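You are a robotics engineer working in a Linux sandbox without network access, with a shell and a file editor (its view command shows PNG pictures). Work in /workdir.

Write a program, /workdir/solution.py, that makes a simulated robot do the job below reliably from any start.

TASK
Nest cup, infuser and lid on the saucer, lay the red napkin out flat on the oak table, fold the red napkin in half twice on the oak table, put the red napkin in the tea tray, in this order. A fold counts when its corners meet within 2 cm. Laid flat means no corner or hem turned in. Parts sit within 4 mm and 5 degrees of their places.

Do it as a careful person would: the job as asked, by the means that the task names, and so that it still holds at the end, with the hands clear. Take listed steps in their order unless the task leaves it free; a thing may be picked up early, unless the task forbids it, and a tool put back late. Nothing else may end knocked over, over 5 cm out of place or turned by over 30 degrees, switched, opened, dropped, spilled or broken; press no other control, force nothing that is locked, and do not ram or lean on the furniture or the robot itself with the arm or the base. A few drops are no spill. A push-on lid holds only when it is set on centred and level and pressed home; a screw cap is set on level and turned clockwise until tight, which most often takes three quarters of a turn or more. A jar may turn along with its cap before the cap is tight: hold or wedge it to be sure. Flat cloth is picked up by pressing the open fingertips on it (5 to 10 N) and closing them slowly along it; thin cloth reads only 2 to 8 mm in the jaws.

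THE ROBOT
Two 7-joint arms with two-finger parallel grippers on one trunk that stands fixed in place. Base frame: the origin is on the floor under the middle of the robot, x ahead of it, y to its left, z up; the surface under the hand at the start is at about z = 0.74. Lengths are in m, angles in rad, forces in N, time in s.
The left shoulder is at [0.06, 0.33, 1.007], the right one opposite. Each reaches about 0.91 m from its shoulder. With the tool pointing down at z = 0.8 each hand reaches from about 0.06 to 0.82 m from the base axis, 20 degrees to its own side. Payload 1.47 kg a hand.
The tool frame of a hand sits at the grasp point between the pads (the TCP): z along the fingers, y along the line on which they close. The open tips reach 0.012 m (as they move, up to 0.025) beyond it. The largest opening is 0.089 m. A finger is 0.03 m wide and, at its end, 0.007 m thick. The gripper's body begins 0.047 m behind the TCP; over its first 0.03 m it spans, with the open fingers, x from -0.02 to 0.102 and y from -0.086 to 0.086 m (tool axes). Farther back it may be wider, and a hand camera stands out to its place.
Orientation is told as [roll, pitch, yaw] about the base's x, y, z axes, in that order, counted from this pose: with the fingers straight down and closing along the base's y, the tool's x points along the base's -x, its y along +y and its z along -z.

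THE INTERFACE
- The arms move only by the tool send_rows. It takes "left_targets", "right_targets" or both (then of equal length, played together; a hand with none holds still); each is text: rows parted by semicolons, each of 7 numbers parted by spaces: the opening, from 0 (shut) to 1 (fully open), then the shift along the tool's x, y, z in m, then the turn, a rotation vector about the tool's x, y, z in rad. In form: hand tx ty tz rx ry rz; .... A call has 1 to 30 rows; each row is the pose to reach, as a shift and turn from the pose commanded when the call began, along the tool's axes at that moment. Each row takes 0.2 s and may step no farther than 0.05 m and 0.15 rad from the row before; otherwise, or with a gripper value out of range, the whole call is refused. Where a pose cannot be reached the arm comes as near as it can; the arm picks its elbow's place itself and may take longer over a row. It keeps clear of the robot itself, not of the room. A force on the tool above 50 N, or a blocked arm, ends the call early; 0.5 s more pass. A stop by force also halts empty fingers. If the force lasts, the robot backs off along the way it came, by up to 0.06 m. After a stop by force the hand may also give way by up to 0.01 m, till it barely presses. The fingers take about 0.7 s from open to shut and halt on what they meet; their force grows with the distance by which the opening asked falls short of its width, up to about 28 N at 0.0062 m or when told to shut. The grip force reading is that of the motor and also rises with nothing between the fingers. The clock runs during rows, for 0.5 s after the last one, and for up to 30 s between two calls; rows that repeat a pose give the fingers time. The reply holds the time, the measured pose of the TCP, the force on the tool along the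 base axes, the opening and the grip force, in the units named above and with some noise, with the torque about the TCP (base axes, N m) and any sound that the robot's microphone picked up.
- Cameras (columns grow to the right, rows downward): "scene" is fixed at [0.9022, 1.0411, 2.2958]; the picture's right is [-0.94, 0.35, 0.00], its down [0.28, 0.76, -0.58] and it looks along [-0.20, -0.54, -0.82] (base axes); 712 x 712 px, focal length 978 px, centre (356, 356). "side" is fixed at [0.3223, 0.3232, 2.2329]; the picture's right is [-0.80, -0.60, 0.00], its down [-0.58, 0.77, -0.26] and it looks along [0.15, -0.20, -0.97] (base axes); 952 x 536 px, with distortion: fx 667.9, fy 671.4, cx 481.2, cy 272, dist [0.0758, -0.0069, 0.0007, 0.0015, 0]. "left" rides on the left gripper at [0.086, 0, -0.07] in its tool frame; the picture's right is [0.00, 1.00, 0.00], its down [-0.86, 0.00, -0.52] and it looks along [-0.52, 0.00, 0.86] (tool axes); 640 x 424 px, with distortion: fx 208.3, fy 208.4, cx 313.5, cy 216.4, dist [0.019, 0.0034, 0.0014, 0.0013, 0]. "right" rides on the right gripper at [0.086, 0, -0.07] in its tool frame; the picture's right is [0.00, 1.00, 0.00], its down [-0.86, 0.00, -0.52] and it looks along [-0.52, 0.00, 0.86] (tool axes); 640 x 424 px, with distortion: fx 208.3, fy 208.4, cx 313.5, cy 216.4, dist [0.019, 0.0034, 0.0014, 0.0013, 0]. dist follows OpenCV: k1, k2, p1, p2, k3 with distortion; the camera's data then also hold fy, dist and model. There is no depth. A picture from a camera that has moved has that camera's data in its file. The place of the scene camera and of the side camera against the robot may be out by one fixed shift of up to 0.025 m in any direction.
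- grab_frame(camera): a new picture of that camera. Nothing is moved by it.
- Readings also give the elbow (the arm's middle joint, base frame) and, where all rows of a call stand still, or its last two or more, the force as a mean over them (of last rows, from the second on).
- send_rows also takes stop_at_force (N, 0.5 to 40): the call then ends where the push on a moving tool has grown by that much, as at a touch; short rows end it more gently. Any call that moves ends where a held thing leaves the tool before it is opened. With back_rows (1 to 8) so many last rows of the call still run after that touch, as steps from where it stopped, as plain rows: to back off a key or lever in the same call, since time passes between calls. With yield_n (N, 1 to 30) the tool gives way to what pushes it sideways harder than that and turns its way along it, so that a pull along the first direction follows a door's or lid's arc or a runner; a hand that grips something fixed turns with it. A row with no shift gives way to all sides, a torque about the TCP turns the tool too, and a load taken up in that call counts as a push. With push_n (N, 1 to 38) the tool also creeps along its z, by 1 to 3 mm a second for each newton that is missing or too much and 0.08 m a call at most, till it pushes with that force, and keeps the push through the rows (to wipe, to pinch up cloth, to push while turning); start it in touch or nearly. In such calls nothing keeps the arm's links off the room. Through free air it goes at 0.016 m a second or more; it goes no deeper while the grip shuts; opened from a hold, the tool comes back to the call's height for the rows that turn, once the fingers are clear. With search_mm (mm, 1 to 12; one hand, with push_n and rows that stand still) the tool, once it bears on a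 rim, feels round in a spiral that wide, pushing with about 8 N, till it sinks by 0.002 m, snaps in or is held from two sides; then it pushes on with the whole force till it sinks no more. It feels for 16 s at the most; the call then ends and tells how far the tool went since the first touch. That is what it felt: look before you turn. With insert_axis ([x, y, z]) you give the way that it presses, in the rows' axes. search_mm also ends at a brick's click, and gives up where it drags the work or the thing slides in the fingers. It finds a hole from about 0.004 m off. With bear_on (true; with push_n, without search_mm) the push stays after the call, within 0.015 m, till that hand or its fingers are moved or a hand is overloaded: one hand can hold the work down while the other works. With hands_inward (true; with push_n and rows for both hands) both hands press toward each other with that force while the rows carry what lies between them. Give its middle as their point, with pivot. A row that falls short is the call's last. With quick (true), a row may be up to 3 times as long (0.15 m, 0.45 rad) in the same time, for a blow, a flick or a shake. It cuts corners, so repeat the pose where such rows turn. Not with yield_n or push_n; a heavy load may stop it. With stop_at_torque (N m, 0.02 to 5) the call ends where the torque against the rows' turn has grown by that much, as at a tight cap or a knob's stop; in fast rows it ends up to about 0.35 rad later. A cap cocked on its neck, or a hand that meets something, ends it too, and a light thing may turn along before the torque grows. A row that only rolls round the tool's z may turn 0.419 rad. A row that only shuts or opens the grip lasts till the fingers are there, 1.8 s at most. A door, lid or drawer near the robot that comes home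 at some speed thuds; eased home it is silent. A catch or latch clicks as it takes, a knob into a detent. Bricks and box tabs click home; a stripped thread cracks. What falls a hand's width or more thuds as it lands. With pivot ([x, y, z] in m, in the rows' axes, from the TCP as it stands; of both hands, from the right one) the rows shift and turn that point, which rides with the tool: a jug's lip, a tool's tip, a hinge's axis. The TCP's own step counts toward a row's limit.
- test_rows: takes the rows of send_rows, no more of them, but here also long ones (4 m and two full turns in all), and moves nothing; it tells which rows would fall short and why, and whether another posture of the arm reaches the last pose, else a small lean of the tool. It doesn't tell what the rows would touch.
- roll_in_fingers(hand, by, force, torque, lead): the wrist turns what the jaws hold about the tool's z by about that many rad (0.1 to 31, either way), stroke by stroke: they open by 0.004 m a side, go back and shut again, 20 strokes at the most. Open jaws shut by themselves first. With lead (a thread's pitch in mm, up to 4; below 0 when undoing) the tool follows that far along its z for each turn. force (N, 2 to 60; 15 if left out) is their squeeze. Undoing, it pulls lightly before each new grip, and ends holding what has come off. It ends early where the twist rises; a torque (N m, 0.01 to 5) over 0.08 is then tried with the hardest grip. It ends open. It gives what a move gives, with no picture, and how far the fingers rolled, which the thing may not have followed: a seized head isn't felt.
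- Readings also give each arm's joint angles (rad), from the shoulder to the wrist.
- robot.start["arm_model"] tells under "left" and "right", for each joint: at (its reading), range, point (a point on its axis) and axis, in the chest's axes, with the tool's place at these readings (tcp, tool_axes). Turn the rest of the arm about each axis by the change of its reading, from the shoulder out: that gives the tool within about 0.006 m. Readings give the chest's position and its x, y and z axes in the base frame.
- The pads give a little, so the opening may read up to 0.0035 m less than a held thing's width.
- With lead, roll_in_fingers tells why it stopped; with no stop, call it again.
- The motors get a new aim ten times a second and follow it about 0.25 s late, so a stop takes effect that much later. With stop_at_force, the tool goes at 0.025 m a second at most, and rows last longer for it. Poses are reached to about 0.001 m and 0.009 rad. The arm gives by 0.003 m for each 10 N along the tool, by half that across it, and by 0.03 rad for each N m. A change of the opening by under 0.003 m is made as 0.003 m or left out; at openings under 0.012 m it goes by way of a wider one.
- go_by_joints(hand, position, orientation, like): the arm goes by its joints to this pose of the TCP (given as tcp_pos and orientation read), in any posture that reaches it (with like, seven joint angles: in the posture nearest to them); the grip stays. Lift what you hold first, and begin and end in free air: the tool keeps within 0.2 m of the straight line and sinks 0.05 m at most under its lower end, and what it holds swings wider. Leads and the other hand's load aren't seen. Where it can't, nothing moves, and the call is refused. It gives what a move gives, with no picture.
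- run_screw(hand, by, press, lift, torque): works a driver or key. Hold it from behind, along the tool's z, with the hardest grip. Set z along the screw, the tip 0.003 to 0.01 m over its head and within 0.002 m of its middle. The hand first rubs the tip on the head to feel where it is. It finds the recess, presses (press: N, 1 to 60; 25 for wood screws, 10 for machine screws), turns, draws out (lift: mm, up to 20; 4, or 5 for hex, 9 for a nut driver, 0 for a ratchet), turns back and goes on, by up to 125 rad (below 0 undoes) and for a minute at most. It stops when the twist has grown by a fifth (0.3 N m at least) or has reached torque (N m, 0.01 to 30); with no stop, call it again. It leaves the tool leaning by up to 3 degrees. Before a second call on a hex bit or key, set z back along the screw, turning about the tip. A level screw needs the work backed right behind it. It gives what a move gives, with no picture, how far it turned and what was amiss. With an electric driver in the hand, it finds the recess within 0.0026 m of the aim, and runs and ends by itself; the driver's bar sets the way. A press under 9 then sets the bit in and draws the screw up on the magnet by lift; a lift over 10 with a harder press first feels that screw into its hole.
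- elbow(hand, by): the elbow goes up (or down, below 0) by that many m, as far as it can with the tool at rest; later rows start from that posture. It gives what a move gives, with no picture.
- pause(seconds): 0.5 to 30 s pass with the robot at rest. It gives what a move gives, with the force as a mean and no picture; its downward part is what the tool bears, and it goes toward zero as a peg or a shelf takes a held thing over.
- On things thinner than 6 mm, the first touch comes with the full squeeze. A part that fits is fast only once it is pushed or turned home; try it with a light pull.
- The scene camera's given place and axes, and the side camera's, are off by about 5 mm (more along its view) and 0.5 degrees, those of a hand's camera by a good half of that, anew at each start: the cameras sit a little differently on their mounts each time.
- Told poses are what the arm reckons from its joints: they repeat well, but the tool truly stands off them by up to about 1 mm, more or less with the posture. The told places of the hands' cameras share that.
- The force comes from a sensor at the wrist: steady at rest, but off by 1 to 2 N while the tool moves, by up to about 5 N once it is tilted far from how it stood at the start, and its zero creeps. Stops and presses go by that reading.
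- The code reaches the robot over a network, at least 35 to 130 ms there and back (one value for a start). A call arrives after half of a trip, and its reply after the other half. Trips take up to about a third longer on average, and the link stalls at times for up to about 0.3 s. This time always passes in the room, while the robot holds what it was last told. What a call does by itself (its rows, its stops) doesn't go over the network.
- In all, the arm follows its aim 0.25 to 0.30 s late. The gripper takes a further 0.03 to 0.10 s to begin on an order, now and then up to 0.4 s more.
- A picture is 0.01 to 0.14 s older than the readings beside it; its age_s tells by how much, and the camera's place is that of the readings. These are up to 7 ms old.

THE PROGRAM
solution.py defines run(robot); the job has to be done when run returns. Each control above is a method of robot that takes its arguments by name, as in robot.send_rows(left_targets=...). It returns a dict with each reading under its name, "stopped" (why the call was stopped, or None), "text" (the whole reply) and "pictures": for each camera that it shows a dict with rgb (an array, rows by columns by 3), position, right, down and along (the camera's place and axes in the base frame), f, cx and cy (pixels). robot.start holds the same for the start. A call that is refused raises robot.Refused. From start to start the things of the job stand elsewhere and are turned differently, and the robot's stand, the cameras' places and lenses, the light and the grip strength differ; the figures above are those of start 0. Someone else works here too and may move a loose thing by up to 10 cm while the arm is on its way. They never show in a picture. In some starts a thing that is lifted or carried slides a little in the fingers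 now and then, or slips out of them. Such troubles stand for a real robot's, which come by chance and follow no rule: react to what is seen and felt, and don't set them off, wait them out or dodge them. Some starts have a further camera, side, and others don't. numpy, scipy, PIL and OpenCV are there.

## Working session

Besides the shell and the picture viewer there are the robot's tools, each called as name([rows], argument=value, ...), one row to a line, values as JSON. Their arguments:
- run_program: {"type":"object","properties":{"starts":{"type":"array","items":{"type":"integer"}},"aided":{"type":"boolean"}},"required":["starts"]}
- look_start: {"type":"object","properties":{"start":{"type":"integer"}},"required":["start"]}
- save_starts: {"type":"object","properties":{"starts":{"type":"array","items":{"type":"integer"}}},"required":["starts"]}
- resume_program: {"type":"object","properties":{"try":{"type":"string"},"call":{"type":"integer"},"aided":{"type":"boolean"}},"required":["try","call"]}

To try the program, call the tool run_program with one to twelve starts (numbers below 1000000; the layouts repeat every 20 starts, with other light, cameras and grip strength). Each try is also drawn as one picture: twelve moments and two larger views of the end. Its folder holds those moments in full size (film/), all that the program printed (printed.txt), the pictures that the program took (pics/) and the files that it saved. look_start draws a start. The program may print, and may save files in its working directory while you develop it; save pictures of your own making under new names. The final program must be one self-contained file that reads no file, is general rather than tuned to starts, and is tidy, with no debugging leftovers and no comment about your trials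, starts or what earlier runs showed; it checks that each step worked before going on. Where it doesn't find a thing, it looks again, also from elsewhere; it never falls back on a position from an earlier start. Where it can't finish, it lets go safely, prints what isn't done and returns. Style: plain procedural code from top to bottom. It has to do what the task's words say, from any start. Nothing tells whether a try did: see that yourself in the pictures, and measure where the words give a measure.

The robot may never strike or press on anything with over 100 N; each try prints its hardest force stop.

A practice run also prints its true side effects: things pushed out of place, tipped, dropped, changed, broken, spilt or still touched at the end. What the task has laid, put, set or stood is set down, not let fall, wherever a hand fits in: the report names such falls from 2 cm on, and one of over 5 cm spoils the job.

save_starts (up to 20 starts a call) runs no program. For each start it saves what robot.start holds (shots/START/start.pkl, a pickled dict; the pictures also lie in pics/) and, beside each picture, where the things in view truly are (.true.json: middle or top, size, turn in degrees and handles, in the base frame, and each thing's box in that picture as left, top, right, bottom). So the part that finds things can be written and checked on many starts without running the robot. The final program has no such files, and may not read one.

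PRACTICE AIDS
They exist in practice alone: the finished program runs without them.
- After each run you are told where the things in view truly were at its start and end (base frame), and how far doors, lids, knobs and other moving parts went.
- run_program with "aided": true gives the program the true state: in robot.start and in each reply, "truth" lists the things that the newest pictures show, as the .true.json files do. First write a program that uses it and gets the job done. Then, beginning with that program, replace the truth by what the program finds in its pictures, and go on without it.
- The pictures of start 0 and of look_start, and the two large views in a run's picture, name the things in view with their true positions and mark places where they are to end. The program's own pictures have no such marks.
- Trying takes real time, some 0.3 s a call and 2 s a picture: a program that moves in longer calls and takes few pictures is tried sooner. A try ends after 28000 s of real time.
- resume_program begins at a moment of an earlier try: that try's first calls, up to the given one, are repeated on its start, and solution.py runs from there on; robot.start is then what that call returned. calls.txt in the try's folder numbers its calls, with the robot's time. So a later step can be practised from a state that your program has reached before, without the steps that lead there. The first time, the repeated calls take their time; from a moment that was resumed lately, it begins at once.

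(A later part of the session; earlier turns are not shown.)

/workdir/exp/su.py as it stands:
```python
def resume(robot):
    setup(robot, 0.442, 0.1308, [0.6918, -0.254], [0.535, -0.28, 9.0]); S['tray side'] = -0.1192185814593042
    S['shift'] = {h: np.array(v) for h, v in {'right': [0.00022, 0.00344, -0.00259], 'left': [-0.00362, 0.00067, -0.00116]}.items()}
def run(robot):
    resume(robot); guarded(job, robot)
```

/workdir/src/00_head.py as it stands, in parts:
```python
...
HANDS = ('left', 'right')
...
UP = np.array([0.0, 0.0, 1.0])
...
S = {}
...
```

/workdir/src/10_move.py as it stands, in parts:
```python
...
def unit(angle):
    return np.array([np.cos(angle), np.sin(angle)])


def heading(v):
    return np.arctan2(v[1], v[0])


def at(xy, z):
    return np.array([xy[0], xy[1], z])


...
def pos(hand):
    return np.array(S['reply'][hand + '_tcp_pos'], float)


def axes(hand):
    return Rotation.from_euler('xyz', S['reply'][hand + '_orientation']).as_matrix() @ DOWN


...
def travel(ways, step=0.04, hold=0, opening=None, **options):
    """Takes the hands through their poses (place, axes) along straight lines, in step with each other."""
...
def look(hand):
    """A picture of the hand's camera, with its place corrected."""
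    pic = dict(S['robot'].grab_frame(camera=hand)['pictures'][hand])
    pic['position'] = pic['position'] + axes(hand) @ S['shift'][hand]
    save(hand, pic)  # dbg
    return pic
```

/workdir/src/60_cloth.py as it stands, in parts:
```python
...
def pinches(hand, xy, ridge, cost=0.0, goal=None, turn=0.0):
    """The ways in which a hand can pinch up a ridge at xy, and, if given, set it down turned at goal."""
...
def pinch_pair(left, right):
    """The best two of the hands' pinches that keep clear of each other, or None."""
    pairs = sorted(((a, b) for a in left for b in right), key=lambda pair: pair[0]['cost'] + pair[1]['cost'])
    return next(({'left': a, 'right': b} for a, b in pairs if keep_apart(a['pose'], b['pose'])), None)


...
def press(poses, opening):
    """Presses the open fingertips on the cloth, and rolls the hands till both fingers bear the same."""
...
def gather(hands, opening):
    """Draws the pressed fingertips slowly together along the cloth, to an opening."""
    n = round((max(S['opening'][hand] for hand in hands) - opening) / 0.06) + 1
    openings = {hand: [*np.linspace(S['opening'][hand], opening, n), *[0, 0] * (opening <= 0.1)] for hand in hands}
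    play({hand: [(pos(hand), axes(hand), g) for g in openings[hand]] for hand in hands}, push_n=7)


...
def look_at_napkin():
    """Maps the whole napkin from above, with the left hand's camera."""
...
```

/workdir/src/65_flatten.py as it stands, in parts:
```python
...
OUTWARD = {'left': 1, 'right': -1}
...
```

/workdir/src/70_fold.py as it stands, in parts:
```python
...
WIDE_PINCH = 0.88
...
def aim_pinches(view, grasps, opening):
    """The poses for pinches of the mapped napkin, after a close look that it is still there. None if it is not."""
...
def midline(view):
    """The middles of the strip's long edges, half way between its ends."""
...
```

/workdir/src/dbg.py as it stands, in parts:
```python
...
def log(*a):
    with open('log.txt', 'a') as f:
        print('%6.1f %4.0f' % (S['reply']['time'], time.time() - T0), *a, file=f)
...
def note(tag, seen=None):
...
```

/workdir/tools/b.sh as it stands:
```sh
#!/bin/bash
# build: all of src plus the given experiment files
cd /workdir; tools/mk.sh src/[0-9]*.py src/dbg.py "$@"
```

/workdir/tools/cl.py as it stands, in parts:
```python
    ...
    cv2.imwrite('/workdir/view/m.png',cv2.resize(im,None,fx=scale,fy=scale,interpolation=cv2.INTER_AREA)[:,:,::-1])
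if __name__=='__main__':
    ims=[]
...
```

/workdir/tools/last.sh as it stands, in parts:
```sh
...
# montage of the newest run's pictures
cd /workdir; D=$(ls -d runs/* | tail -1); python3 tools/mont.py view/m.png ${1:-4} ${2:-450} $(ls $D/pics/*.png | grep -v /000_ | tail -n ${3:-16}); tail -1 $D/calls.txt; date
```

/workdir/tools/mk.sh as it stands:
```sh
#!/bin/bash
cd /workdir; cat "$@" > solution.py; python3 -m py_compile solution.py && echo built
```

```bash
cd /workdir; for s in 5 3; do echo "== $s"; grep -E "RES|strip\?|flat\?|carry|stop|pair|drag|lane" runs/180_start$s/log.txt | cut -c1-170; done; cut -c1-200 runs/180_start11/log.txt | tail -32
```

```text
== 5
  40.2   53    stop: stopped in row 6 (right hand): the force on the tool changed by as much as was asked; the commanded pose now lies on the row's line, as far along as 
  61.2   88    stop: stopped in row 6 (right hand): the force on the tool changed by as much as was asked; the commanded pose now lies on the row's line, as far along as 
  87.9  131    stop: stopped in row 17 (right hand): the force on the tool changed by as much as was asked; the commanded pose now lies on the row's line, as far along as
 114.0  167    stop: stopped in row 6 (right hand): the force on the tool changed by as much as was asked; the commanded pose now lies on the row's line, as far along as 
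 121.2  176 lane 0.10131133153524546 -0.14868866846475454 0.442 [ 0.3884 -0.5554] [ 0.45 -0.41] 69.0 {'left': array([ 0.0017,  0.0025, -0.0009]), 'right': array([ 0.0019,
 124.5  181 pair (array([0.5046, 0.359 ]), 0.97, 3) (array([0.652 , 0.1813]), 0.57, 0)
 157.1  278    stop: stopped in row 22 (left hand): the force on the tool changed by as much as was asked; the commanded pose now lies on the row's line, as far along as 
 184.1  354 pair (array([ 0.6096, -0.0352]), 0.96, 1) (array([ 0.3336, -0.0473]), 0.53, 3)
 207.8  417    stop: stopped in row 6 (right hand): the force on the tool changed by as much as was asked; the commanded pose now lies on the row's line, as far along as 
 232.9  480 pair (array([0.308 , 0.2703]), 0.95, 2) (array([0.635 , 0.2453]), 0.95, 1)
 283.3  626    flat? [0.3309 0.3271 0.3319 0.333 ] area 0.1103 out -0.0064 0.0048 [0.92, 0.97, 0.96, 0.95]
 334.1  787    flat? [0.3293 0.161  0.333  0.1539] area 0.0550 out -0.0014 0.0074 [0.82, 0.76, 0.93, 0.96]
 334.1  788    strip? [0.3403 0.1678] fill 0.964 turn 20 [  4.   7. 333. 334. 336. 337.] [0.96, 0.93, 0.76, 0.82]
 334.1  789 RES start a [-168 -167  166  169] s [81 80 79 79] z [1 8 3 1] max 337 tip [-60  28] 0.0425 0.0422
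 353.2  850 RES pinch a [-134 -133  130  132] s [80 77 80 80] z [1 9 3 1] max 266 tip [ 0 76] 0.0044 0.0031
 370.2  927 RES deeper a [-114 -113  111  114] s [81 77 78 79] z [ 1 10  3  1] max 228 tip [ 0 76] 0.0041 0.0031
 376.0  963 RES hang a [-177 -148 -187 -184] s [144 141 143 142] z [31 38 43 36] max 39 tip [-170  141] 0.0041 0.0027
 381.3  998 RES down a [-122 -111 -118 -121] s [147 150 145 146] z [1 1 6 2] max 11 tip [  0 142] 0.0041 0.0031
 387.3 1016 RES end a [-122 -111 -118 -121] s [147 149 145 145] z [1 1 6 2] max 11 tip [-20 141] 0.0221 0.0221
 395.4 1027 RES packet? [0.1738 0.1725] fill 0.955 [ 2.  5.  7. 10. 11. 11.] [0.85, 0.79, 0.61, 0.69]
 395.4 1028 RES carry a [86 75 82 86] s [83 85 81 81] z [1 1 6 2] max 11 tip [-33  20] 0.0221 0.0221
 395.4 1028    carry right [0.3584 0.9336] [ 0.4966 -0.2886] 0.2 -1.2732345471395636 0 -2.2348772493690383
 412.9 1075 RES pinch a [62 54 52 62] s [84 86 74 82] z [1 1 5 2] max 14 tip [ 22 347] 0.0221 0.0054
 424.1 1141 RES hang a [201 173 215 206] s [71 80 66 65] z [37 43 60 41] max 47 tip [-677 -326] 0.0221 0.0048
 430.1 1175 RES down a [ 94 101  92 102] s [89 75 67 80] z [11  7 28 21] max 28 tip [-677 -326] 0.0221 0.0051
 440.8 1215    stop: stopped in row 3 (right hand): the held thing left the tool; the commanded pose is now the measured one {'right': array([ 0.4963, -0.2892,  0.8029])}
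 440.8 1216 RES end a [104 109 102 113] s [87 75 78 78] z [ 7  7 10  7] max 12 tip [-677 -326] 0.0221 0.0796
== 3
  43.5   52    stop: stopped in row 6 (right hand): the force on the tool changed by as much as was asked; the commanded pose now lies on the row's line, as far along as 
  70.7   92    stop: stopped in row 17 (right hand): the force on the tool changed by as much as was asked; the commanded pose now lies on the row's line, as far along as
  95.6  128    stop: stopped in row 6 (right hand): the force on the tool changed by as much as was asked; the commanded pose now lies on the row's line, as far along as 
 102.6  137 lane 0.3556643680797489 0.11732873615949783 0.594 [ 0.4421 -0.2777] [ 0.465 -0.125] 84.0 {'left': array([-0.0022, -0.0003,  0.0032]), 'right': array([-0.0023,
 104.9  142 drag (array([0.5068, 0.5167]), 0.94, 3) (array([0.6285, 0.3057]), 0.7, 0)
 141.0  242 pair (array([0.4437, 0.4474]), 0.91, 3) (array([0.3455, 0.2006]), 0.92, 0)
 181.8  335 pair (array([0.6581, 0.2523]), 0.96, 1) (array([0.331 , 0.2011]), 0.92, 0)
 240.1  466    flat? [0.3297 0.3339 0.3289 0.329 ] area 0.1097 out -0.0052 0.0039 [0.95, 0.94, 0.94, 0.93]
 284.6  590    flat? [0.3314 0.1693 0.3363 0.1621] area 0.0569 out -0.0036 0.0057 [0.77, 0.87, 0.96, 0.7]
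 284.6  591    strip? [0.3427 0.1723] fill 0.963 turn 15 [  5.   7. 332. 334. 335. 337.] [0.87, 0.77, 0.96, 0.7]
 284.6  592 RES start a [-170 -167  167  165] s [76 80 80 81] z [5 6 8 1] max 337 tip [-75   3] 0.0428 0.0424
 312.1  685 RES pinch a [-129 -125  130  133] s [82 85 81 79] z [4 7 8 1] max 262 tip [-3 79] 0.0036 0.0027
 330.0  769 RES deeper a [-114 -111  108  110] s [81 85 82 80] z [4 6 8 1] max 224 tip [-2 79] 0.0036 0.0027
 335.8  808 RES hang a [-164 -159 -187 -176] s [146 149 148 142] z [34 38 45 37] max 29 tip [-170  144] 0.0036 0.0027
 342.9  854 RES down a [-119 -111 -116 -122] s [147 151 149 144] z [1 1 8 2] max 13 tip [  0 143] 0.0036 0.0027
 346.6  874    stop: [('left hand out of reach, approached as far as the arm can', "row 5 (row 5: the arm would meet the robot's body; short by 0.005 m and 0.017 rad)")] 
 347.7  879    stop: [('left hand out of reach, approached as far as the arm can', "row 1 (row 1: the arm can't take that pose from this posture; short by 0.006 m and 0.0
 347.7  881 RES end a [-119 -111 -117 -122] s [147 151 149 144] z [1 1 8 2] max 13 tip [ 22 143] 0.0225 0.0221
 348.8  883    stop: [('left hand out of reach, approached as far as the arm can', 'row 1 (row 1: the arm would meet the other arm; short by 0.032 m and 0.0 rad)')] {'lef
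 357.5  894 RES packet? [0.1734 0.1724] fill 0.961 [ 5.  7.  9.  9. 10. 13.] [0.88, 0.87, 0.96, 0.62]
 357.5  894 RES carry a [81 73 80 84] s [81 84 82 78] z [1 1 8 2] max 13 tip [-35  19] 0.0225 0.0221
 357.5  894    carry right [0.1045 0.9945] [0.4786 0.0043] 0.17 -1.2706248822978814 0 -1.975687526411571
 378.1  957 RES pinch a [56 48 51 58] s [76 81 66 60] z [1 1 7 4] max 24 tip [ 17 199] 0.0225 0.004
 387.7 1015 RES hang a [170 165 180 173] s [80 81 68 61] z [36 31 47 36] max 26 tip [-449  -92] 0.0225 0.004
 394.0 1050 RES down a [75 69 88 91] s [88 88 75 67] z [ 7  7 14  8] max 30 tip [-449  -92] 0.0225 0.004
 405.2 1084    stop: stopped in row 3 (right hand): the held thing left the tool; the commanded pose is now the measured one {'right': array([0.4781, 0.0048, 0.7984])}
 405.2 1085 RES end a [80 67 97 97] s [88 91 73 67] z [ 7  7 13  7] max 38 tip [-449  -92] 0.0225 0.0796
  39.9   50    near saucer [ 0.3367 -0.2978] 0.81
  39.9   51    near cup [ 0.3021 -0.3341] 0.72
  39.9   51    held cup [-0.9126 -0.7025] dz -1 0.75
  44.5   59    stop: stopped in row 6 (right hand): the force on the tool changed by as much as was asked; the commanded pose now lies on the row's line, as far along as the tool got {'right': array([
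  44.5   59 down cup high -0.0004 [0.3, 0.4, -0.2] 0.0572
  49.5   65    near cup [ 0.336 -0.3  ] 0.82
  49.5   66    TRUE  cup {'centre': [0.337, -0.299, 0.787], 'tilt': 0, 'foot_top_z': [0.75, 0.825]}
  52.2   71 find infuser (array([ 0.4771, -0.2455]), 0.9143370985984802)
  55.6   75    near infuser [ 0.4763 -0.2458] 0.83
  58.7   79    near infuser [ 0.4767 -0.2459] 0.86
  61.1   82 gripped infuser 0.0572
  65.7   91    near cup [ 0.3359 -0.2993] 0.85
  65.7   91    near infuser [ 0.2903 -0.296 ] 0.46
  65.7   92    held infuser [12.4159  0.3762] dz 3 0.50
  69.3   97    stop: stopped in row 3 (right hand): the force on the tool changed by as much as was asked; the commanded pose now lies on the row's line, as far along as the tool got {'right': array([
  69.3   97 down infuser high 0.0607 [0.3, -0.2, -0.8] 0.0567
  71.0  101    near cup [ 0.3365 -0.2992] 0.85
  71.0  101    near infuser [ 0.2872 -0.3012] 0.44
  71.0  101    held infuser [ 9.4089 -1.9851] dz 2 0.45
  75.0  109    stop: stopped in row 4 (right hand): the force on the tool changed by as much as was asked; the commanded pose now lies on the row's line, as far along as the tool got {'right': array([
  75.0  109 down infuser high 0.0502 [0.4, -0.4, 0.2] 0.0567
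  76.5  113    near cup [ 0.3372 -0.2996] 0.85
  76.5  113    near infuser [ 0.2913 -0.2971] 0.37
  76.5  113    held infuser [11.8718  2.5524] dz 1 0.38
  80.9  120    stop: stopped in row 5 (right hand): the force on the tool changed by as much as was asked; the commanded pose now lies on the row's line, as far along as the tool got {'right': array([
  80.9  120 down infuser high 0.0492 [0.6, -0.5, 0.6] 0.0567
  82.3  124    near cup [ 0.3373 -0.2991] 0.83
  82.3  124    near infuser [ 0.2856 -0.2976] 0.38
  82.3  125    held infuser [6.1919 2.1576] dz 2 0.40
  86.6  131    stop: stopped in row 4 (right hand): the force on the tool changed by as much as was asked; the commanded pose now lies on the row's line, as far along as the tool got {'right': array([
  86.6  131 down infuser high 0.0511 [0.3, -0.3, 0.1] 0.0567
  86.6  131 FAILED the infuser does not go on the cup
```

```bash
cd /workdir; cat tools/c.py tools/mont.py; for s in 4 6 2 5 3; do echo "== $s"; ls runs/180_start$s/pics | wc -l; grep -n "RES start" -A14 runs/180_start$s/log.txt | cut -c1-140 | grep -v RES; done; tail -5 runs/180_start4/shots.txt; ls runs/180_start4/pics | sed -n 40,60p
```

```text
import cv2,glob,numpy as np,sys
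rows=[]
for r in sys.argv[1:]:
    d=glob.glob('/workdir/runs/%s_start*'%r)[0]
    fs=sorted(glob.glob(d+'/pics/*_left.png')+glob.glob(d+'/pics/*_right.png'))[-5:-1]
    rows.append(np.hstack([cv2.imread(f)[80:320,180:450] for f in fs]+[cv2.imread(sorted(glob.glob(d+'/v*.jpg'))[-1])[100:340,100:340]]))
cv2.imwrite('/workdir/view/m.png',np.vstack(rows))
import sys,cv2,numpy as np
# mont.py out cols width files...
out=sys.argv[1]; cols=int(sys.argv[2]); W=int(sys.argv[3]); fs=sys.argv[4:]
ims=[]
for f in fs:
    im=cv2.imread(f); h=int(im.shape[0]*W/im.shape[1]); im=cv2.resize(im,(W,h),interpolation=cv2.INTER_AREA if W<im.shape[1] else cv2.INTER_CUBIC)
    t='/'.join(f.split('/')[-3::2]).replace('.png','')
    cv2.putText(im,t,(4,14),0,0.45,(0,0,0),3);cv2.putText(im,t,(4,14),0,0.45,(255,255,255),1)
    ims.append(im)
rows=[]
for i in range(0,len(ims),cols):
    l=ims[i:i+cols]; H=max(x.shape[0] for x in l)
    l=[np.pad(x,((0,H-x.shape[0]),(0,0),(0,0))) for x in l]
    while len(l)<cols: l.append(l[0]*0)
    rows.append(np.hstack(l))
cv2.imwrite(out,np.vstack(rows))
== 4
172
82- 310.3  678    shift [-0. -2.] likeness 0.98 overlap 0.98
83- 314.6  685    shift [-2. -1.] likeness 0.93 overlap 0.98
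84- 318.0  694    uneven [ 0.11 -0.22]
85- 319.2  698    uneven [-0.03 -0.02]
86- 327.0  737    pinched [0.0032, 0.0036]
89- 339.7  799    rolled [0.5  0.05] 0.3 0.14332541675559787
93- 365.3  896    TRUE  napkin {'centre': [0.533, 0.142, 0.745], 'top_z': 0.765, 'own_corners': [[0.591, 0.217, 0.75], [0.57, 0.264, 0.742],
95- 365.3  898    strip? [0.2054 0.1859] fill 0.811 turn -59 [22. 26. 34. 40. 52. 64.] [0.26, 0.64, 0.65, 0.96, 0.61]
== 6
152
121- 528.4 1277    shift [-1. -2.] likeness 0.99 overlap 0.98
122- 533.7 1282    shift [-0. -0.] likeness 0.95 overlap 0.95
123- 537.3 1290    uneven [ 0.18 -0.05]
124- 538.6 1294    uneven [0.03 0.  ]
125- 545.1 1328    pinched [0.0033, 0.003]
128- 572.2 1432    rolled [0.5  0.05] 0.3 0.14240458624553692
== 2
164
71- 285.3  620    shift [ 3. -1.] likeness 0.99 overlap 0.98
72- 289.5  625    shift [3. 6.] likeness 0.97 overlap 0.95
73- 293.2  634    uneven [ 0.17 -0.01]
74- 294.5  639    uneven [ 0.   -0.03]
75- 300.4  669    pinched [0.0027, 0.0045]
78- 314.1  731    rolled [0.5  0.05] 0.3 0.13921427011696694
82- 341.2  845    TRUE  napkin {'centre': [0.527, 0.126, 0.744], 'top_z': 0.77, 'own_corners': [[0.591, 0.221, 0.741], [0.594, 0.22, 0.741],
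84- 341.2  847    strip? [0.1768 0.1741] fill 0.897 turn 18 [ 3.  6. 19. 22. 22. 25.] [0.7, 0.54, 0.89, 0.66]
== 5
164
94- 337.9  793    shift [ 1. -2.] likeness 0.97 overlap 0.98
95- 341.9  798    shift [-0. -0.] likeness 0.98 overlap 0.97
96- 345.3  808    uneven [ 0.12 -0.16]
97- 346.5  814    uneven [ 0.09 -0.02]
98- 347.6  818    uneven [-0.03 -0.02]
99- 353.2  849    pinched [0.0044, 0.0031]
102- 370.2  928    rolled [0.5  0.05] 0.3 0.1410033424560212
106- 395.4 1026    TRUE  napkin {'centre': [0.517, 0.126, 0.742], 'top_z': 0.751, 'own_corners': [[0.573, 0.224, 0.742], [0.573, 0.226, 0.74
== 3
152
76- 288.9  596    shift [-2. -1.] likeness 0.96 overlap 0.98
77- 293.8  600    shift [-2.  1.] likeness 0.85 overlap 0.94
78- 297.8  612    uneven [ 0.07 -0.11]
79- 299.1  621    uneven [ 0.1  -0.13]
80- 300.3  625    uneven [ 0.09 -0.08]
81- 301.5  629    uneven [-0.14 -0.02]
82- 312.1  684    pinched [0.0036, 0.0027]
85- 330.0  770    rolled [0.46 0.19] 0.3 0.14344379199216142
88- 346.6  874    stop: [('left hand out of reach, approached as far as the arm can', "row 5 (row 5: the arm would meet the robot's body; sh
89- 347.7  879    stop: [('left hand out of reach, approached as far as the arm can', "row 1 (row 1: the arm can't take that pose from this 
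54 right 510.1 -0.0011979097262073471 -0.001699978858180466 0.0021730192175479198
55 left 552.7 -0.003107054095257409 0.0036805996009260764 0.009472560652369387
56 left 554.1 -0.003107054095257409 0.0036805996009260764 0.009472560652369387
57 left 557.8 -0.003107054095257409 0.0036805996009260764 0.009472560652369387
58 right 560.7 -0.0011979097262073471 -0.001699978858180466 0.0021730192175479198
063_right.png
064_right.json
064_right.png
066_right.json
066_right.png
070_right.json
070_right.png
073_right.json
073_right.png
079_right.json
079_right.png
087_right.json
087_right.png
088_right.json
088_right.png
094_left.json
094_left.png
095_scene.json
095_scene.png
098_left.json
098_left.png
```

```bash
cd /workdir; cat > tools/at.py <<'EOF'
# at.py RUNDIR t0 t1 -> list of hand pictures taken in that time
import sys,glob,cv2,numpy as np
def pics(d,t0,t1):
    fs=sorted(f for f in glob.glob(d+'/pics/*.png') if f.endswith(('left.png','right.png')) and not f.split('/')[-1].startswith('000'))
    sh=[l.split() for l in open(d+'/shots.txt')]
    import json
    calls=open(d+'/calls.txt').read().splitlines()
    out=[]
    for f,s in zip(fs,sh):
        if t0<=float(s[2])<=t1: out.append((f,s))
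    return out,len(fs),len(sh)
if __name__=='__main__':
    rows=[]
    for a in sys.argv[1:]:
        r,t0,t1=a.split(':'); d=glob.glob('/workdir/runs/%s*'%r)[0]
        o,n,m=pics(d,float(t0),float(t1))
        if n!=m: print('count',n,m)
        ims=[]
        for f,s in o:
            im=cv2.imread(f)[60:330,170:460].copy(); cv2.putText(im,'%s %s %s'%(r[-7:],s[1],s[2]),(3,14),0,0.45,(255,255,255),1); ims.append(im)
        rows.append(np.hstack(ims))
    W=max(r.shape[1] for r in rows)
    cv2.imwrite('/workdir/view/m.png',np.vstack([np.pad(r,((0,0),(0,W-r.shape[1]),(0,0))) for r in rows]))
EOF
python tools/at.py 180_start4:326:352 180_start6:544:585 180_start2:300:327 180_start5:352:382
```

```text
count 61 58
count 55 52
count 59 56
count 57 53
```

View /workdir/view/m.png

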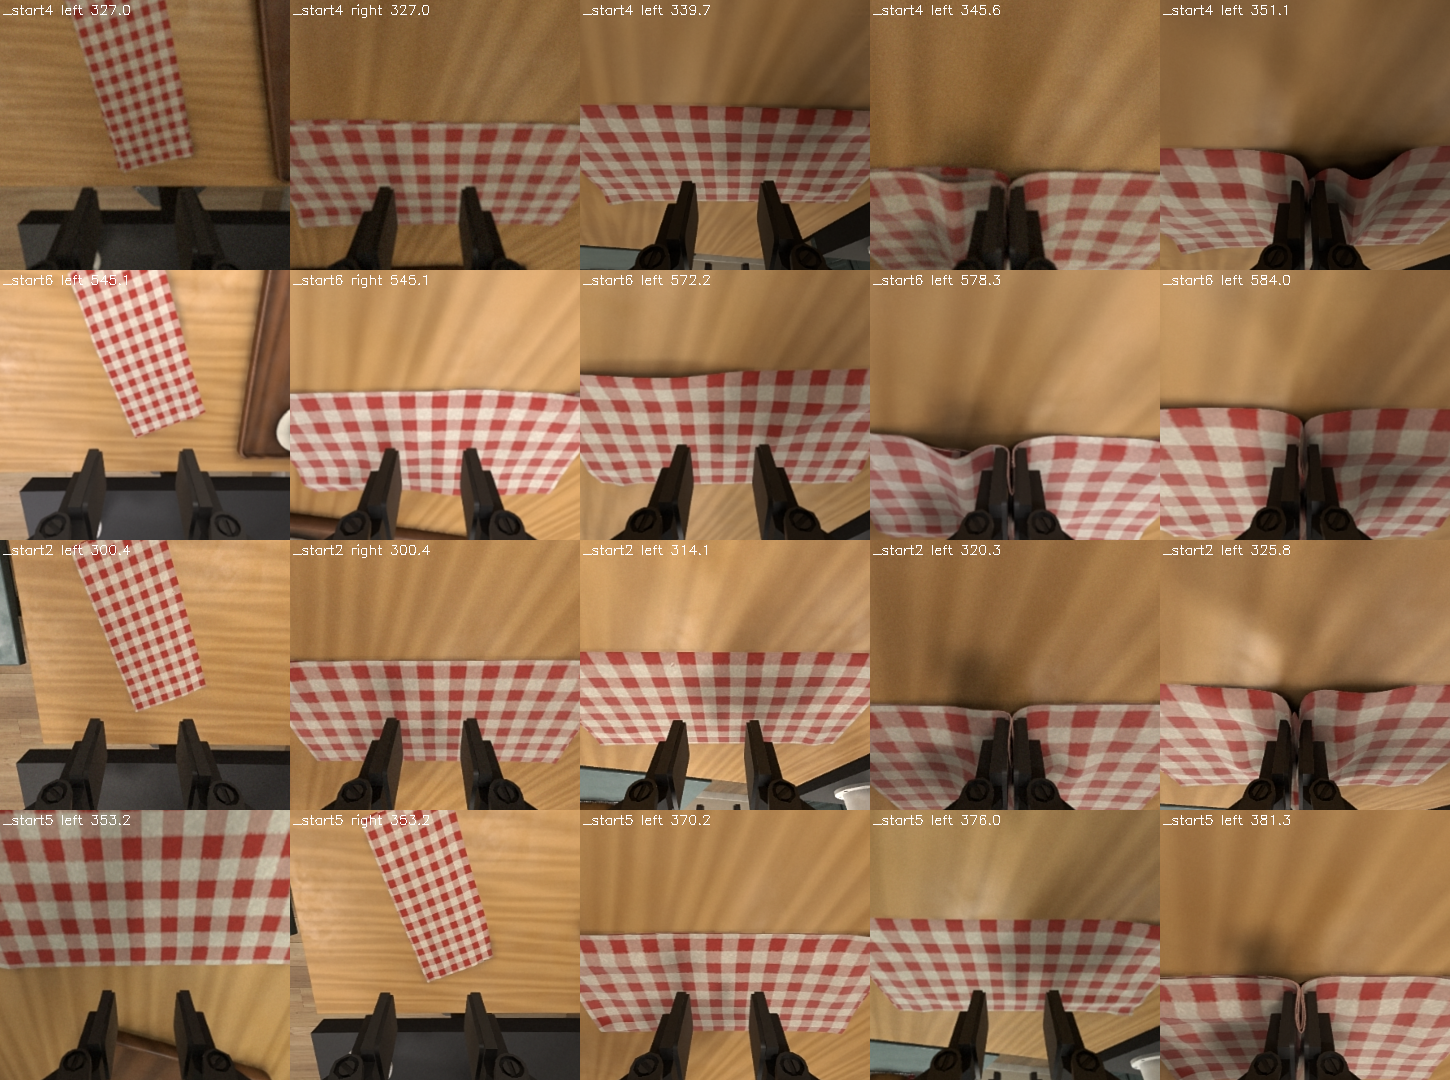

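```bash
cd /workdir; sed -i 's/for f,s in zip(fs,sh):/for f,s in zip(fs[len(fs)-len(sh):],sh):/' tools/at.py; python tools/at.py 180_start4:326:352 180_start6:544:585 180_start2:300:327 180_start5:352:382 >/dev/null
```

```text
(no output)
```

View /workdir/view/m.png

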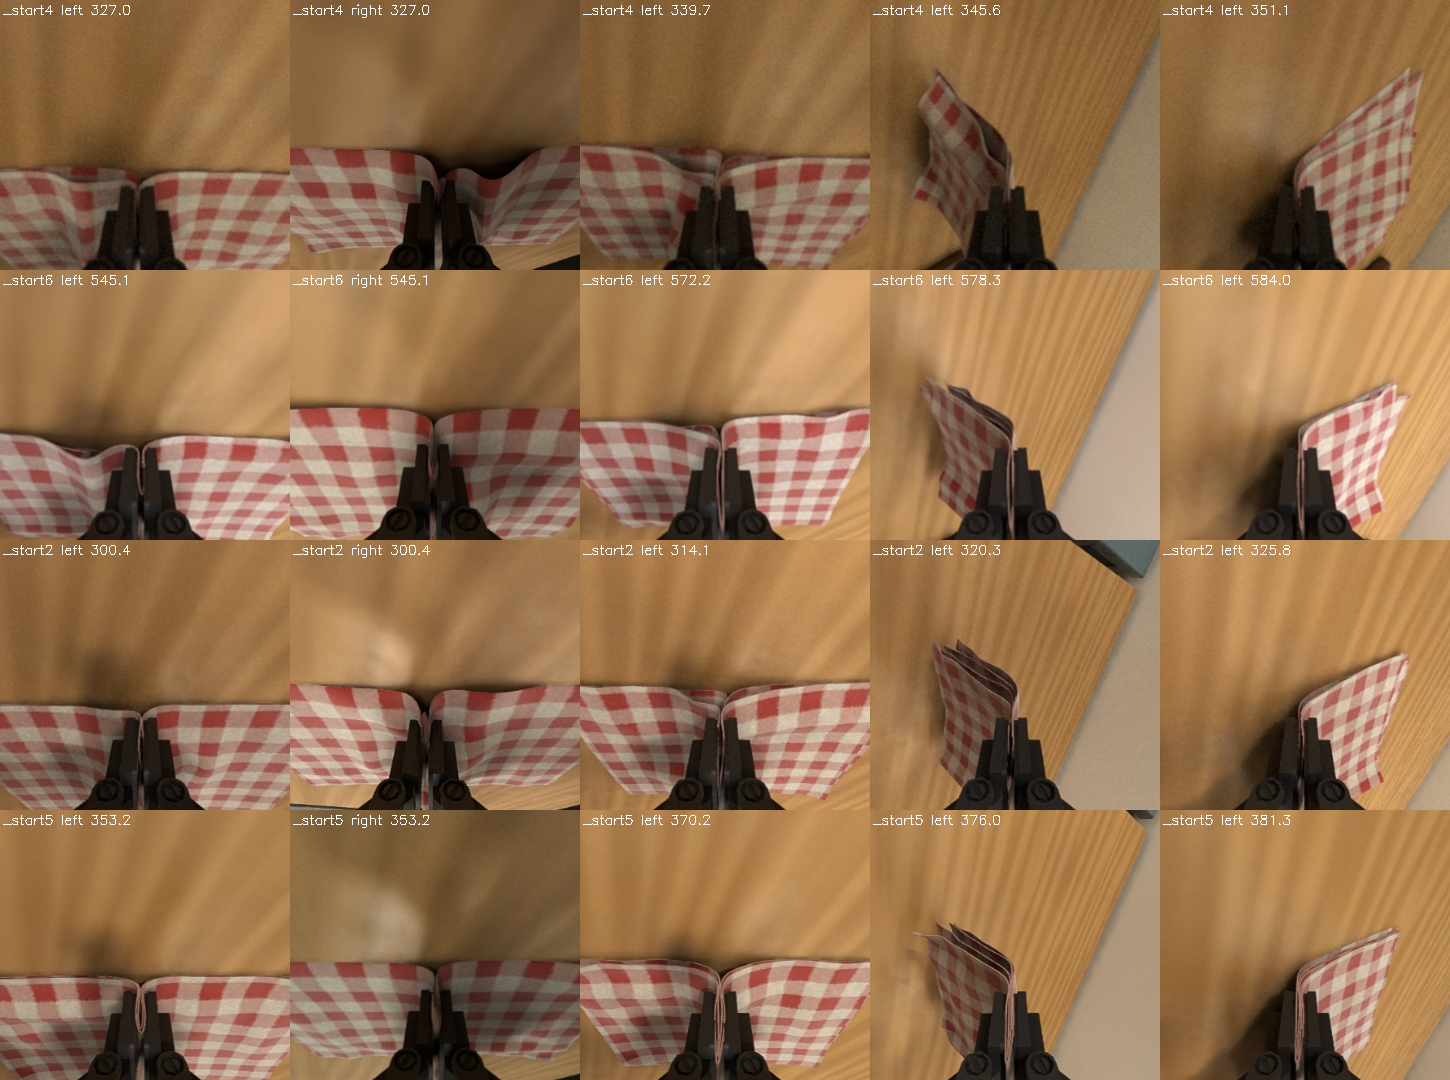

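```bash
cd /workdir; cat tools/su.py; grep -n -E " 30[3-9]\.| 31[0-9]\." runs/180_start4/calls.txt | cut -c1-110; head -3 runs/180_start4/calls.txt | cut -c1-200; grep -E "^ *(27[89]|28[0-6])\.|  (27[89]|28[0-6])\." runs/180_start2/calls.txt | cut -c1-100;  ls runs/180_start4/pics | grep -c side;  ls runs/180_start2/pics | grep -c side
```

```text
# su.py RUN : writes exp/su.py with the survey results of that run
import sys,re,numpy as np
d='/workdir/runs/'+sys.argv[1]
l=[x for x in open(d+'/log.txt') if ' lane ' in x][0].split('lane')[1]
v=[float(x) for x in re.findall(r'-?\d+\.?\d*',l)]
sh={}
for x in open(d+'/shots.txt'):
    x=x.split(); sh[x[1]]=[round(float(k),5) for k in x[3:6]]
open('/workdir/exp/su.py','w').write('''def resume(robot):
    setup(robot, %r, %r, %r, %r); S['tray side'] = %r
    S['shift'] = {h: np.array(v) for h, v in %r.items()}
def run(robot):
    resume(robot); guarded(job, robot)
''' % (v[2], round(v[0],4), v[3:5], v[5:8], v[1], sh))
187:187 303.7 s go_by_joints
188:188 306.5 s go_by_joints
189:189 306.5 s grab_frame
190:190 306.8 s grab_frame
191:191 306.8 s grab_frame
192:192 306.9 s grab_frame
193:193 309.1 s go_by_joints
194:194 310.3 s send_rows
195:195 310.3 s grab_frame
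196:196 313.4 s go_by_joints
197:197 314.6 s send_rows
198:198 314.7 s grab_frame
199:199 316.4 s send_rows
200:200 318.0 s send_rows
201:201 319.2 s send_rows
1 0.9 s send_rows
2 4.2 s go_by_joints
3 10.2 s go_by_joints
2
2
```

```bash
cd /workdir; python tools/su.py 180_start4; cp exp/su.py exp/su4.py; python tools/su.py 180_start2; cp exp/su.py exp/su2.py; python tools/su.py 180_start6; cp exp/su.py exp/su6.py; cat exp/su4.py
cat > exp/p1.py <<'EOF'
def both():
    look('left'); look('right')
def job(robot):
    S['napkin'] = np.array([0.48, 0.16])
    view = look_at_napkin()
    edges = midline(view)
    across = unit(heading(edges['left'] - edges['right']))
    S['frame'] = (edges['left'] + edges['right']) / 2, across[::-1] * [1, -1], across; note('start')
    spots = {'left': edges['left'] - 0.005 * across, 'right': edges['right'] + 0.018 * across}
    grasps = pinch_pair(*([way for way in pinches(hand, spots[hand], across) if OUTWARD[hand] * unit(way['yaw']) @ across < 0 < way['tilt']] for hand in HANDS))
    aims = aim_pinches(view, grasps, WIDE_PINCH)
    press(aims, WIDE_PINCH); both()
    for g in (0.7, 0.52, 0.34):
        gather(HANDS, g); both(); note('g%.2f' % g); log([S['reply'][h + '_wrist_force'] for h in HANDS], [axes(h)[:, 0] @ S['reply'][h + '_ft_torque'] for h in HANDS])
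    gather(HANDS, 0.1); both(); note('shut')
    travel({hand: [(pos(hand) + 0.012 * UP, axes(hand))] for hand in HANDS}, step=0.006); both()
EOF
tools/b.sh exp/su4.py exp/p1.py
```

```text
def resume(robot):
    setup(robot, 0.55, 0.2497, [0.6839, -0.148], [0.535, -0.195, 18.0]); S['tray side'] = -0.0002887441753920833
    S['shift'] = {h: np.array(v) for h, v in {'right': [-0.0012, -0.0017, 0.00217], 'left': [-0.00311, 0.00368, 0.00947]}.items()}
def run(robot):
    resume(robot); guarded(job, robot)
built
```

resume_program(try="180_start4", call=188, aided=true)

```text
start 4: the program ran to its end; ended at 337 s after 36 calls; force stops 0; side effects: napkin is still touched; picture: runs/181_start4/film.png
truly, at the start (base frame, m): green cup middle [0.538, -0.135, 0.783], turned 17.0 degrees; steel infuser middle [0.571, -0.24, 0.777], turned 17.0 degrees; green lid middle [0.459, -0.218, 0.761], turned 17.0 degrees; red napkin middle [0.672, 0.414, 0.755], its own corners [[0.716, 0.432, 0.742], [0.757, 0.375, 0.741], [0.666, 0.261, 0.741], [0.569, 0.518, 0.741]], 36% lying open; oak table top [0.674, -0.085, 0.74], turned 90.0 degrees; tea tray top [0.535, -0.194, 0.746], turned -163.0 degrees; tea tray middle [0.535, -0.194, 0.751], turned -163.0 degrees; saucer middle [0.686, -0.146, 0.752], turned 17.0 degrees
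truly, at the end (base frame, m): green cup middle [0.685, -0.148, 0.787], turned 17.0 degrees; steel infuser middle [0.683, -0.148, 0.804], turned 18.0 degrees; green lid middle [0.683, -0.148, 0.844], turned 17.0 degrees; red napkin middle [0.482, 0.171, 0.745], its own corners [[0.591, 0.275, 0.746], [0.333, 0.214, 0.741], [0.332, 0.206, 0.742], [0.584, 0.282, 0.745]], 40% lying open; oak table top [0.674, -0.085, 0.74], turned 90.0 degrees; tea tray top [0.535, -0.194, 0.746], turned -163.0 degrees; tea tray middle [0.535, -0.194, 0.751], turned -163.0 degrees; saucer middle [0.686, -0.146, 0.752], turned 17.0 degrees
```

```bash
cd /workdir; cut -c1-200 runs/181_start4/log.txt | grep -v TRUE; cat > tools/lr.py <<'EOF'
# lr.py RUN n : last 2n hand pictures as two rows (left, right)
import cv2,glob,numpy as np,sys
rows=[]
n=int(sys.argv[1])
for r in sys.argv[2:]:
    d=glob.glob('/workdir/runs/%s_start*'%r)[0]
    for h in ('left','right'):
        fs=sorted(glob.glob(d+'/pics/*_%s.png'%h))[-n:]
        rows.append(np.hstack([cv2.imread(f)[180:320,180:450] for f in fs]))
cv2.imwrite('/workdir/view/m.png',np.vstack(rows))
EOF
python tools/lr.py 6 181
```

```text
 308.1  608 RES start a [-162 -170  166  166] s [87 77 71 79] z [1 2 6 9] max 336 tip [-67   7] 0.0423 0.0428
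 311.9  612    shift [-0. -2.] likeness 0.98 overlap 0.98
 316.1  616    shift [-1.  1.] likeness 0.93 overlap 0.97
 319.4  624    uneven [ 0.2  -0.15]
 320.6  628    uneven [ 0.02 -0.06]
 321.8  632    uneven [ 0.03 -0.04]
 324.0  646 RES g0.70 a [-152 -158  160  159] s [89 80 73 79] z [1 2 6 8] max 319 tip [ 1 74] 0.0604 0.0597
 324.0  646 [[1.5, -0.6, 7.2], [-0.1, 0.3, 8.5]] [np.float64(-0.0002472445195788836), np.float64(0.07472407004018486)]
 326.7  665 RES g0.52 a [-144 -151  153  152] s [90 82 73 79] z [1 2 6 8] max 304 tip [ 1 75] 0.0452 0.0467
 326.7  665 [[0.7, 0.2, 6.9], [0.4, -0.3, 8.0]] [np.float64(0.022770662516916867), np.float64(0.009460063025220124)]
 328.5  677 RES g0.34 a [-139 -145  145  144] s [87 78 73 80] z [1 2 6 8] max 290 tip [ 2 75] 0.0281 0.0281
 328.5  677 [[0.4, 0.2, 7.2], [0.3, -0.6, 8.2]] [np.float64(-0.08148881944862574), np.float64(-0.00151465114955969)]
 335.7  736 RES shut a [-132 -135  134  131] s [82 74 73 81] z [1 2 6 7] max 269 tip [ 1 75] 0.0068 0.0041
```

View /workdir/view/m.png

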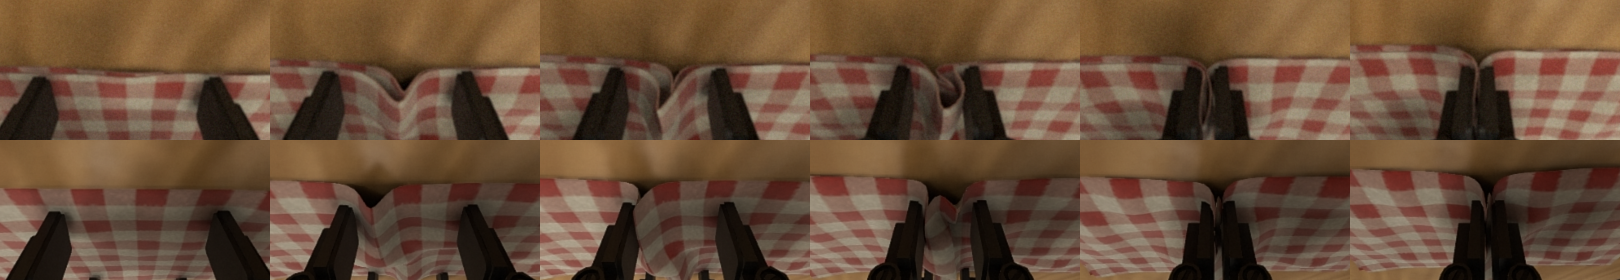

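```bash
cd /workdir; ls -lt exp | head -50 | awk '{print $8,$9}' | tr '\n' ' '; echo; for f in m8 m9 m10 m11 m12 m13; do echo "## $f"; grep -E "CASES =|spot =|pinches\(|gather|press" exp/$f.py | cut -c1-200; done; for r in 171 172 173 174 175 176 177 178 179; do echo "## $r"; grep RES runs/${r}_*/log.txt | cut -c12-130; done
```

```text
  19:41 p1.py 19:41 su6.py 19:41 su.py 19:41 su2.py 19:41 su4.py 19:11 w1.py 18:57 m14.py 18:25 m13.py 18:11 ridge2_70_fold.py 18:00 m12.py 18:00 regrip70_fold.py 17:51 m11.py 17:51 vertical70_fold.py 17:39 m10.py 17:32 m9.py 17:22 m8.py 17:19 m7.py 16:56 w2.py 16:52 m6.py 16:22 simul70_fold.py 16:05 m5.py 15:46 m2.py 15:46 ridge70_fold.py 15:23 m4.py 14:58 m3.py 14:11 m1.py 13:58 k21.py 13:58 pageturn70_fold.py 13:49 k16.py 13:29 k20.py 13:21 k19.py 13:17 k18.py 13:08 k17.py 12:59 su16.py 12:59 old70_fold.py 12:51 k15.py 12:47 k14.py 12:38 k13.py 12:30 k11.py 12:28 k12.py 12:21 k10.py 11:55 k9.py 11:51 k8.py 11:37 k7.py 11:31 k6.py 11:15 k5.py 11:04 k3.py 10:56 k4.py 10:30 k2.py 
## m8
CASES = [('A', A, 1.0), ('B', B, 1.0)]
## m9
CASES = [(0.04, 0.45, 0.016, 1.0), (0.04, 0.45, 0.016, 1.5)]
## m10
CASES = [(0.9, 0.028, 0.4), (0.65, 0.01, 0.4)]
## m11
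## m12
CASES = [dict(ridge=0.07, clamp=0.04), dict(ridge=0.07, clamp=0.022, deeper=0.016), dict(ridge=0.09, clamp=0.04, deeper=0.016)]
## m13
CASES = [(2, 1.0, 0.55), (2, 0.5, 0.8), (2, 1.0, 0.8), (0, 1.0, 0.7)]
    spot = middle + (a[abs(s) < 0.02].max() + 0.005 - op * WIDEST / 2) * outward
    grasp = min(pinches(hand, spot, left), key=lambda way: way['cost']); yaw = grasp['yaw']; log('RES grasp', yaw, grasp['tilt'])
    aims = aim_pinches(view, {hand: grasp}, op)
    press(aims, op); look(hand)
## 171
 RES case 2 0.5 0.8
 RES hang a [-173 -161 -184 -178] s [147 144 153 144] z [28 36 47 26] max 27 tip [-171  142] 0.0031 0.0031
 RES down a [-125 -114 -115 -129] s [149 150 156 148] z [1 1 4 1] max 16 tip [  1 142] 0.0031 0.0031
 RES packet? [0.179  0.1764] fill 0.936 [ 4.  7. 11. 12. 15. 16.] [0.7, 0.73, 0.96, 0.43]
 RES carry a [86 75 76 90] s [78 79 85 78] z [1 1 4 1] max 16 tip [-39   9] 0.0224 0.0224
 RES grasp 1.7359452044192716 0
 RES pinch a [63 57 47 64] s [78 77 76 77] z [2 1 5 2] max 17 tip [-57   0] 0.0039 0.0224
 RES hang a [235 220 246 238] s [121 123 120 123] z [22 25 42 23] max 31 tip [216  50] 0.0039 0.0224
 RES down a [121 112 110 127] s [129 128 134 132] z [2 1 4 2] max 17 tip [31 53] 0.0039 0.0224
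 RES end a [118 108 111 125] s [131 128 138 136] z [2 1 5 3] max 19 tip [-7 53] 0.0785 0.0224
 RES packet? [0.1744 0.1466] fill 0.934 [ 9. 10. 11. 11. 14. 19.] [0.79, 0.49, 0.84, 0.95]
## 172
 RES case 0.022 0.97 13 1
 RES carry a [86 75 77 90] s [78 80 86 78] z [1 1 4 1] max 15 tip [-61  18] 0.0224 0.0224
 RES pinch a [70 62 55 69] s [77 77 76 77] z [2 1 5 3] max 15 tip [-24  -2] 0.0143 0.0224
 RES hang a [220 183 238 228] s [132  36 134 132] z [55  9 75 58] max 130 tip [216  54] 0.014 0.0224
 RES down a [111 199 108 117] s [136  66 134 136] z [1 1 7 2] max 113 tip [31 53] 0.014 0.0224
 RES end a [102 188  99 110] s [134  65 137 136] z [1 1 5 2] max 115 tip [-13  53] 0.0884 0.0224
 RES packet? [0.2087 0.1815] fill 0.716 [  6.   8.  11. 106. 111. 115.] [0.95, 0.91, 0.49, 0.39, 0.63]
## 173
 RES case -0.005 0.8 7 -1
 RES carry a [86 75 77 90] s [78 80 86 78] z [1 1 4 1] max 15 tip [-61  17] 0.0224 0.0224
 RES pinch a [62 55 45 63] s [78 77 81 78] z [2 1 5 3] max 18 tip [-58  -1] 0.0039 0.0224
 RES hang a [219 204 230 220] s [130 126 128 132] z [22 23 41 27] max 32 tip [215  53] 0.0039 0.0224
 RES down a [130 118 123 134] s [129 126 136 134] z [2 1 4 2] max 18 tip [31 53] 0.0039 0.0224
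 RES end a [166 155 182 179] s [130 128 133 137] z [1 1 2 1] max 28 tip [73 53] 0.0868 0.0224
 RES packet? [0.1743 0.1531] fill 0.931 [ 5. 12. 14. 16. 26. 28.] [0.95, 0.92, 0.79, 0.82]
## 174
 RES case 0.004 0.97 9 0
 RES carry a [86 75 77 90] s [78 80 86 78] z [1 1 4 1] max 15 tip [-61  17] 0.0224 0.0224
 RES pinch a [64 54 48 64] s [76 78 78 76] z [1 1 5 2] max 17 tip [-42  -1] 0.0044 0.0224
 RES hang a [226 213 234 228] s [136 136 135 135] z [42 46 61 44] max 26 tip [215  53] 0.0044 0.0224
 RES down a [104  92  99 105] s [136 135 135 134] z [2 1 3 2] max 13 tip [30 54] 0.0044 0.0224
 RES end a [110  99 115 112] s [139 138 137 138] z [1 1 4 2] max 16 tip [32 54] 0.0889 0.0224
 RES packet? [0.1747 0.1353] fill 0.880 [ 2.  4.  6. 11. 13. 16.] [0.83, 0.85, 0.76, 0.61]
## 175
 RES case -0.004 0.55 1.0
 RES carry a [86 75 77 90] s [78 80 86 78] z [1 1 4 1] max 15 tip [-61  17] 0.0224 0.0224
 RES pinch a [100  89  88 104] s [77 78 81 77] z [1 1 4 1] max 17 tip [-43   0] 0.0029 0.0224
 RES hang a [199 183 236 229] s [121 111  95 109] z [14 19 26  8] max 56 tip [221  53] 0.0029 0.0224
 RES down a [162 147 165 177] s [141 147 106 116] z [1 1 5 1] max 45 tip [21 53] 0.0029 0.0224
 RES end a [164 148 165 178] s [140 148 107 115] z [1 1 5 1] max 44 tip [-7 54] 0.0564 0.0224
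 RES packet? [0.1987 0.1775] fill 0.832 [15. 18. 28. 33. 44. 44.] [0.82, 0.69, 0.33, 0.28]
## 176
 RES case -0.004 0.55 0.5
 RES carry a [86 75 77 90] s [78 80 86 78] z [1 1 4 1] max 15 tip [-61  17] 0.0224 0.0224
 RES pinch a [83 73 63 86] s [69 71 72 66] z [1 1 5 1] max 24 tip [-68   0] 0.0029 0.0224
 RES hang a [202 193 232 222] s [121 115 115 118] z [10 11 28  8] max 42 tip [221  53] 0.0029 0.0224
 RES down a [173 163 161 178] s [129 131 114 119] z [1 1 6 1] max 20 tip [22 53] 0.0029 0.0224
 RES end a [175 164 163 180] s [129 132 114 118] z [1 1 6 1] max 21 tip [-6 53] 0.0564 0.0224
 RES packet? [0.1855 0.1737] fill 0.869 [12. 12. 18. 19. 20. 21.] [0.85, 0.71, 0.54, 0.27, 0.49]
## 177
 RES case 0.0 0.85 back
 RES carry a [86 75 77 90] s [78 80 86 78] z [1 1 4 1] max 15 tip [-61  17] 0.0224 0.0224
 RES pinch a [68 58 54 72] s [75 77 77 74] z [1 1 5 1] max 18 tip [-51  -1] 0.0052 0.0224
 RES hang a [187 182 207 197] s [139 142 132 137] z [13 23 33 15] max 29 tip [191  54] 0.0052 0.0224
 RES down a [141 123 124 140] s [137 145 138 137] z [1 1 6 2] max 20 tip [21 54] 0.0052 0.0224
 RES end a [142 124 126 141] s [137 146 140 138] z [1 1 5 1] max 21 tip [20 53] 0.084 0.0224
 RES packet? [0.1792 0.1681] fill 0.907 [ 1.  8. 17. 17. 20. 21.] [0.94, 0.47, 0.62, 0.41, 0.42]
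## 178
 RES case 0.0 0.85 iron
 RES carry a [86 75 77 90] s [78 80 86 78] z [1 1 4 1] max 15 tip [-61  17] 0.0224 0.0224
 RES pinch a [71 61 57 74] s [74 75 72 73] z [1 1 5 1] max 17 tip [-50   0] 0.0039 0.0224
 RES hang a [196 185 205 196] s [129 127 125 126] z [12 15 31 12] max 26 tip [191  52] 0.0039 0.0224
 RES down a [144 134 128 145] s [129 129 129 128] z [2 1 5 3] max 17 tip [21 53] 0.0039 0.0224
 RES end a [124 114  99 124] s [125 125 129 124] z [2 1 4 3] max 25 tip [-2 53] 0.0707 0.0224
 RES packet? [0.1745 0.1707] fill 0.925 [ 1. 10. 10. 15. 25. 25.] [0.95, 0.5, 0.61, 0.72]
## 179
 RES case 0.0 0.85 pat
 RES carry a [86 75 77 90] s [78 80 86 78] z [1 1 4 1] max 15 tip [-61  17] 0.0224 0.0224
 RES pinch a [71 61 57 75] s [73 74 76 72] z [1 1 4 1] max 18 tip [-50   0] 0.0068 0.0224
 RES hang a [197 190 209 198] s [136 140 133 135] z [15 20 35 15] max 24 tip [191  54] 0.0068 0.0224
 RES down a [135 125 127 145] s [136 138 135 131] z [1 1 4 1] max 21 tip [21 54] 0.0073 0.0224
 RES end a [137 126 129 147] s [137 140 137 133] z [1 1 4 1] max 21 tip [20 53] 0.0796 0.0224
 RES packet? [0.1777 0.1762] fill 0.891 [ 5.  9. 10. 11. 18. 21.] [0.68, 0.59, 0.89, 0.54]
```

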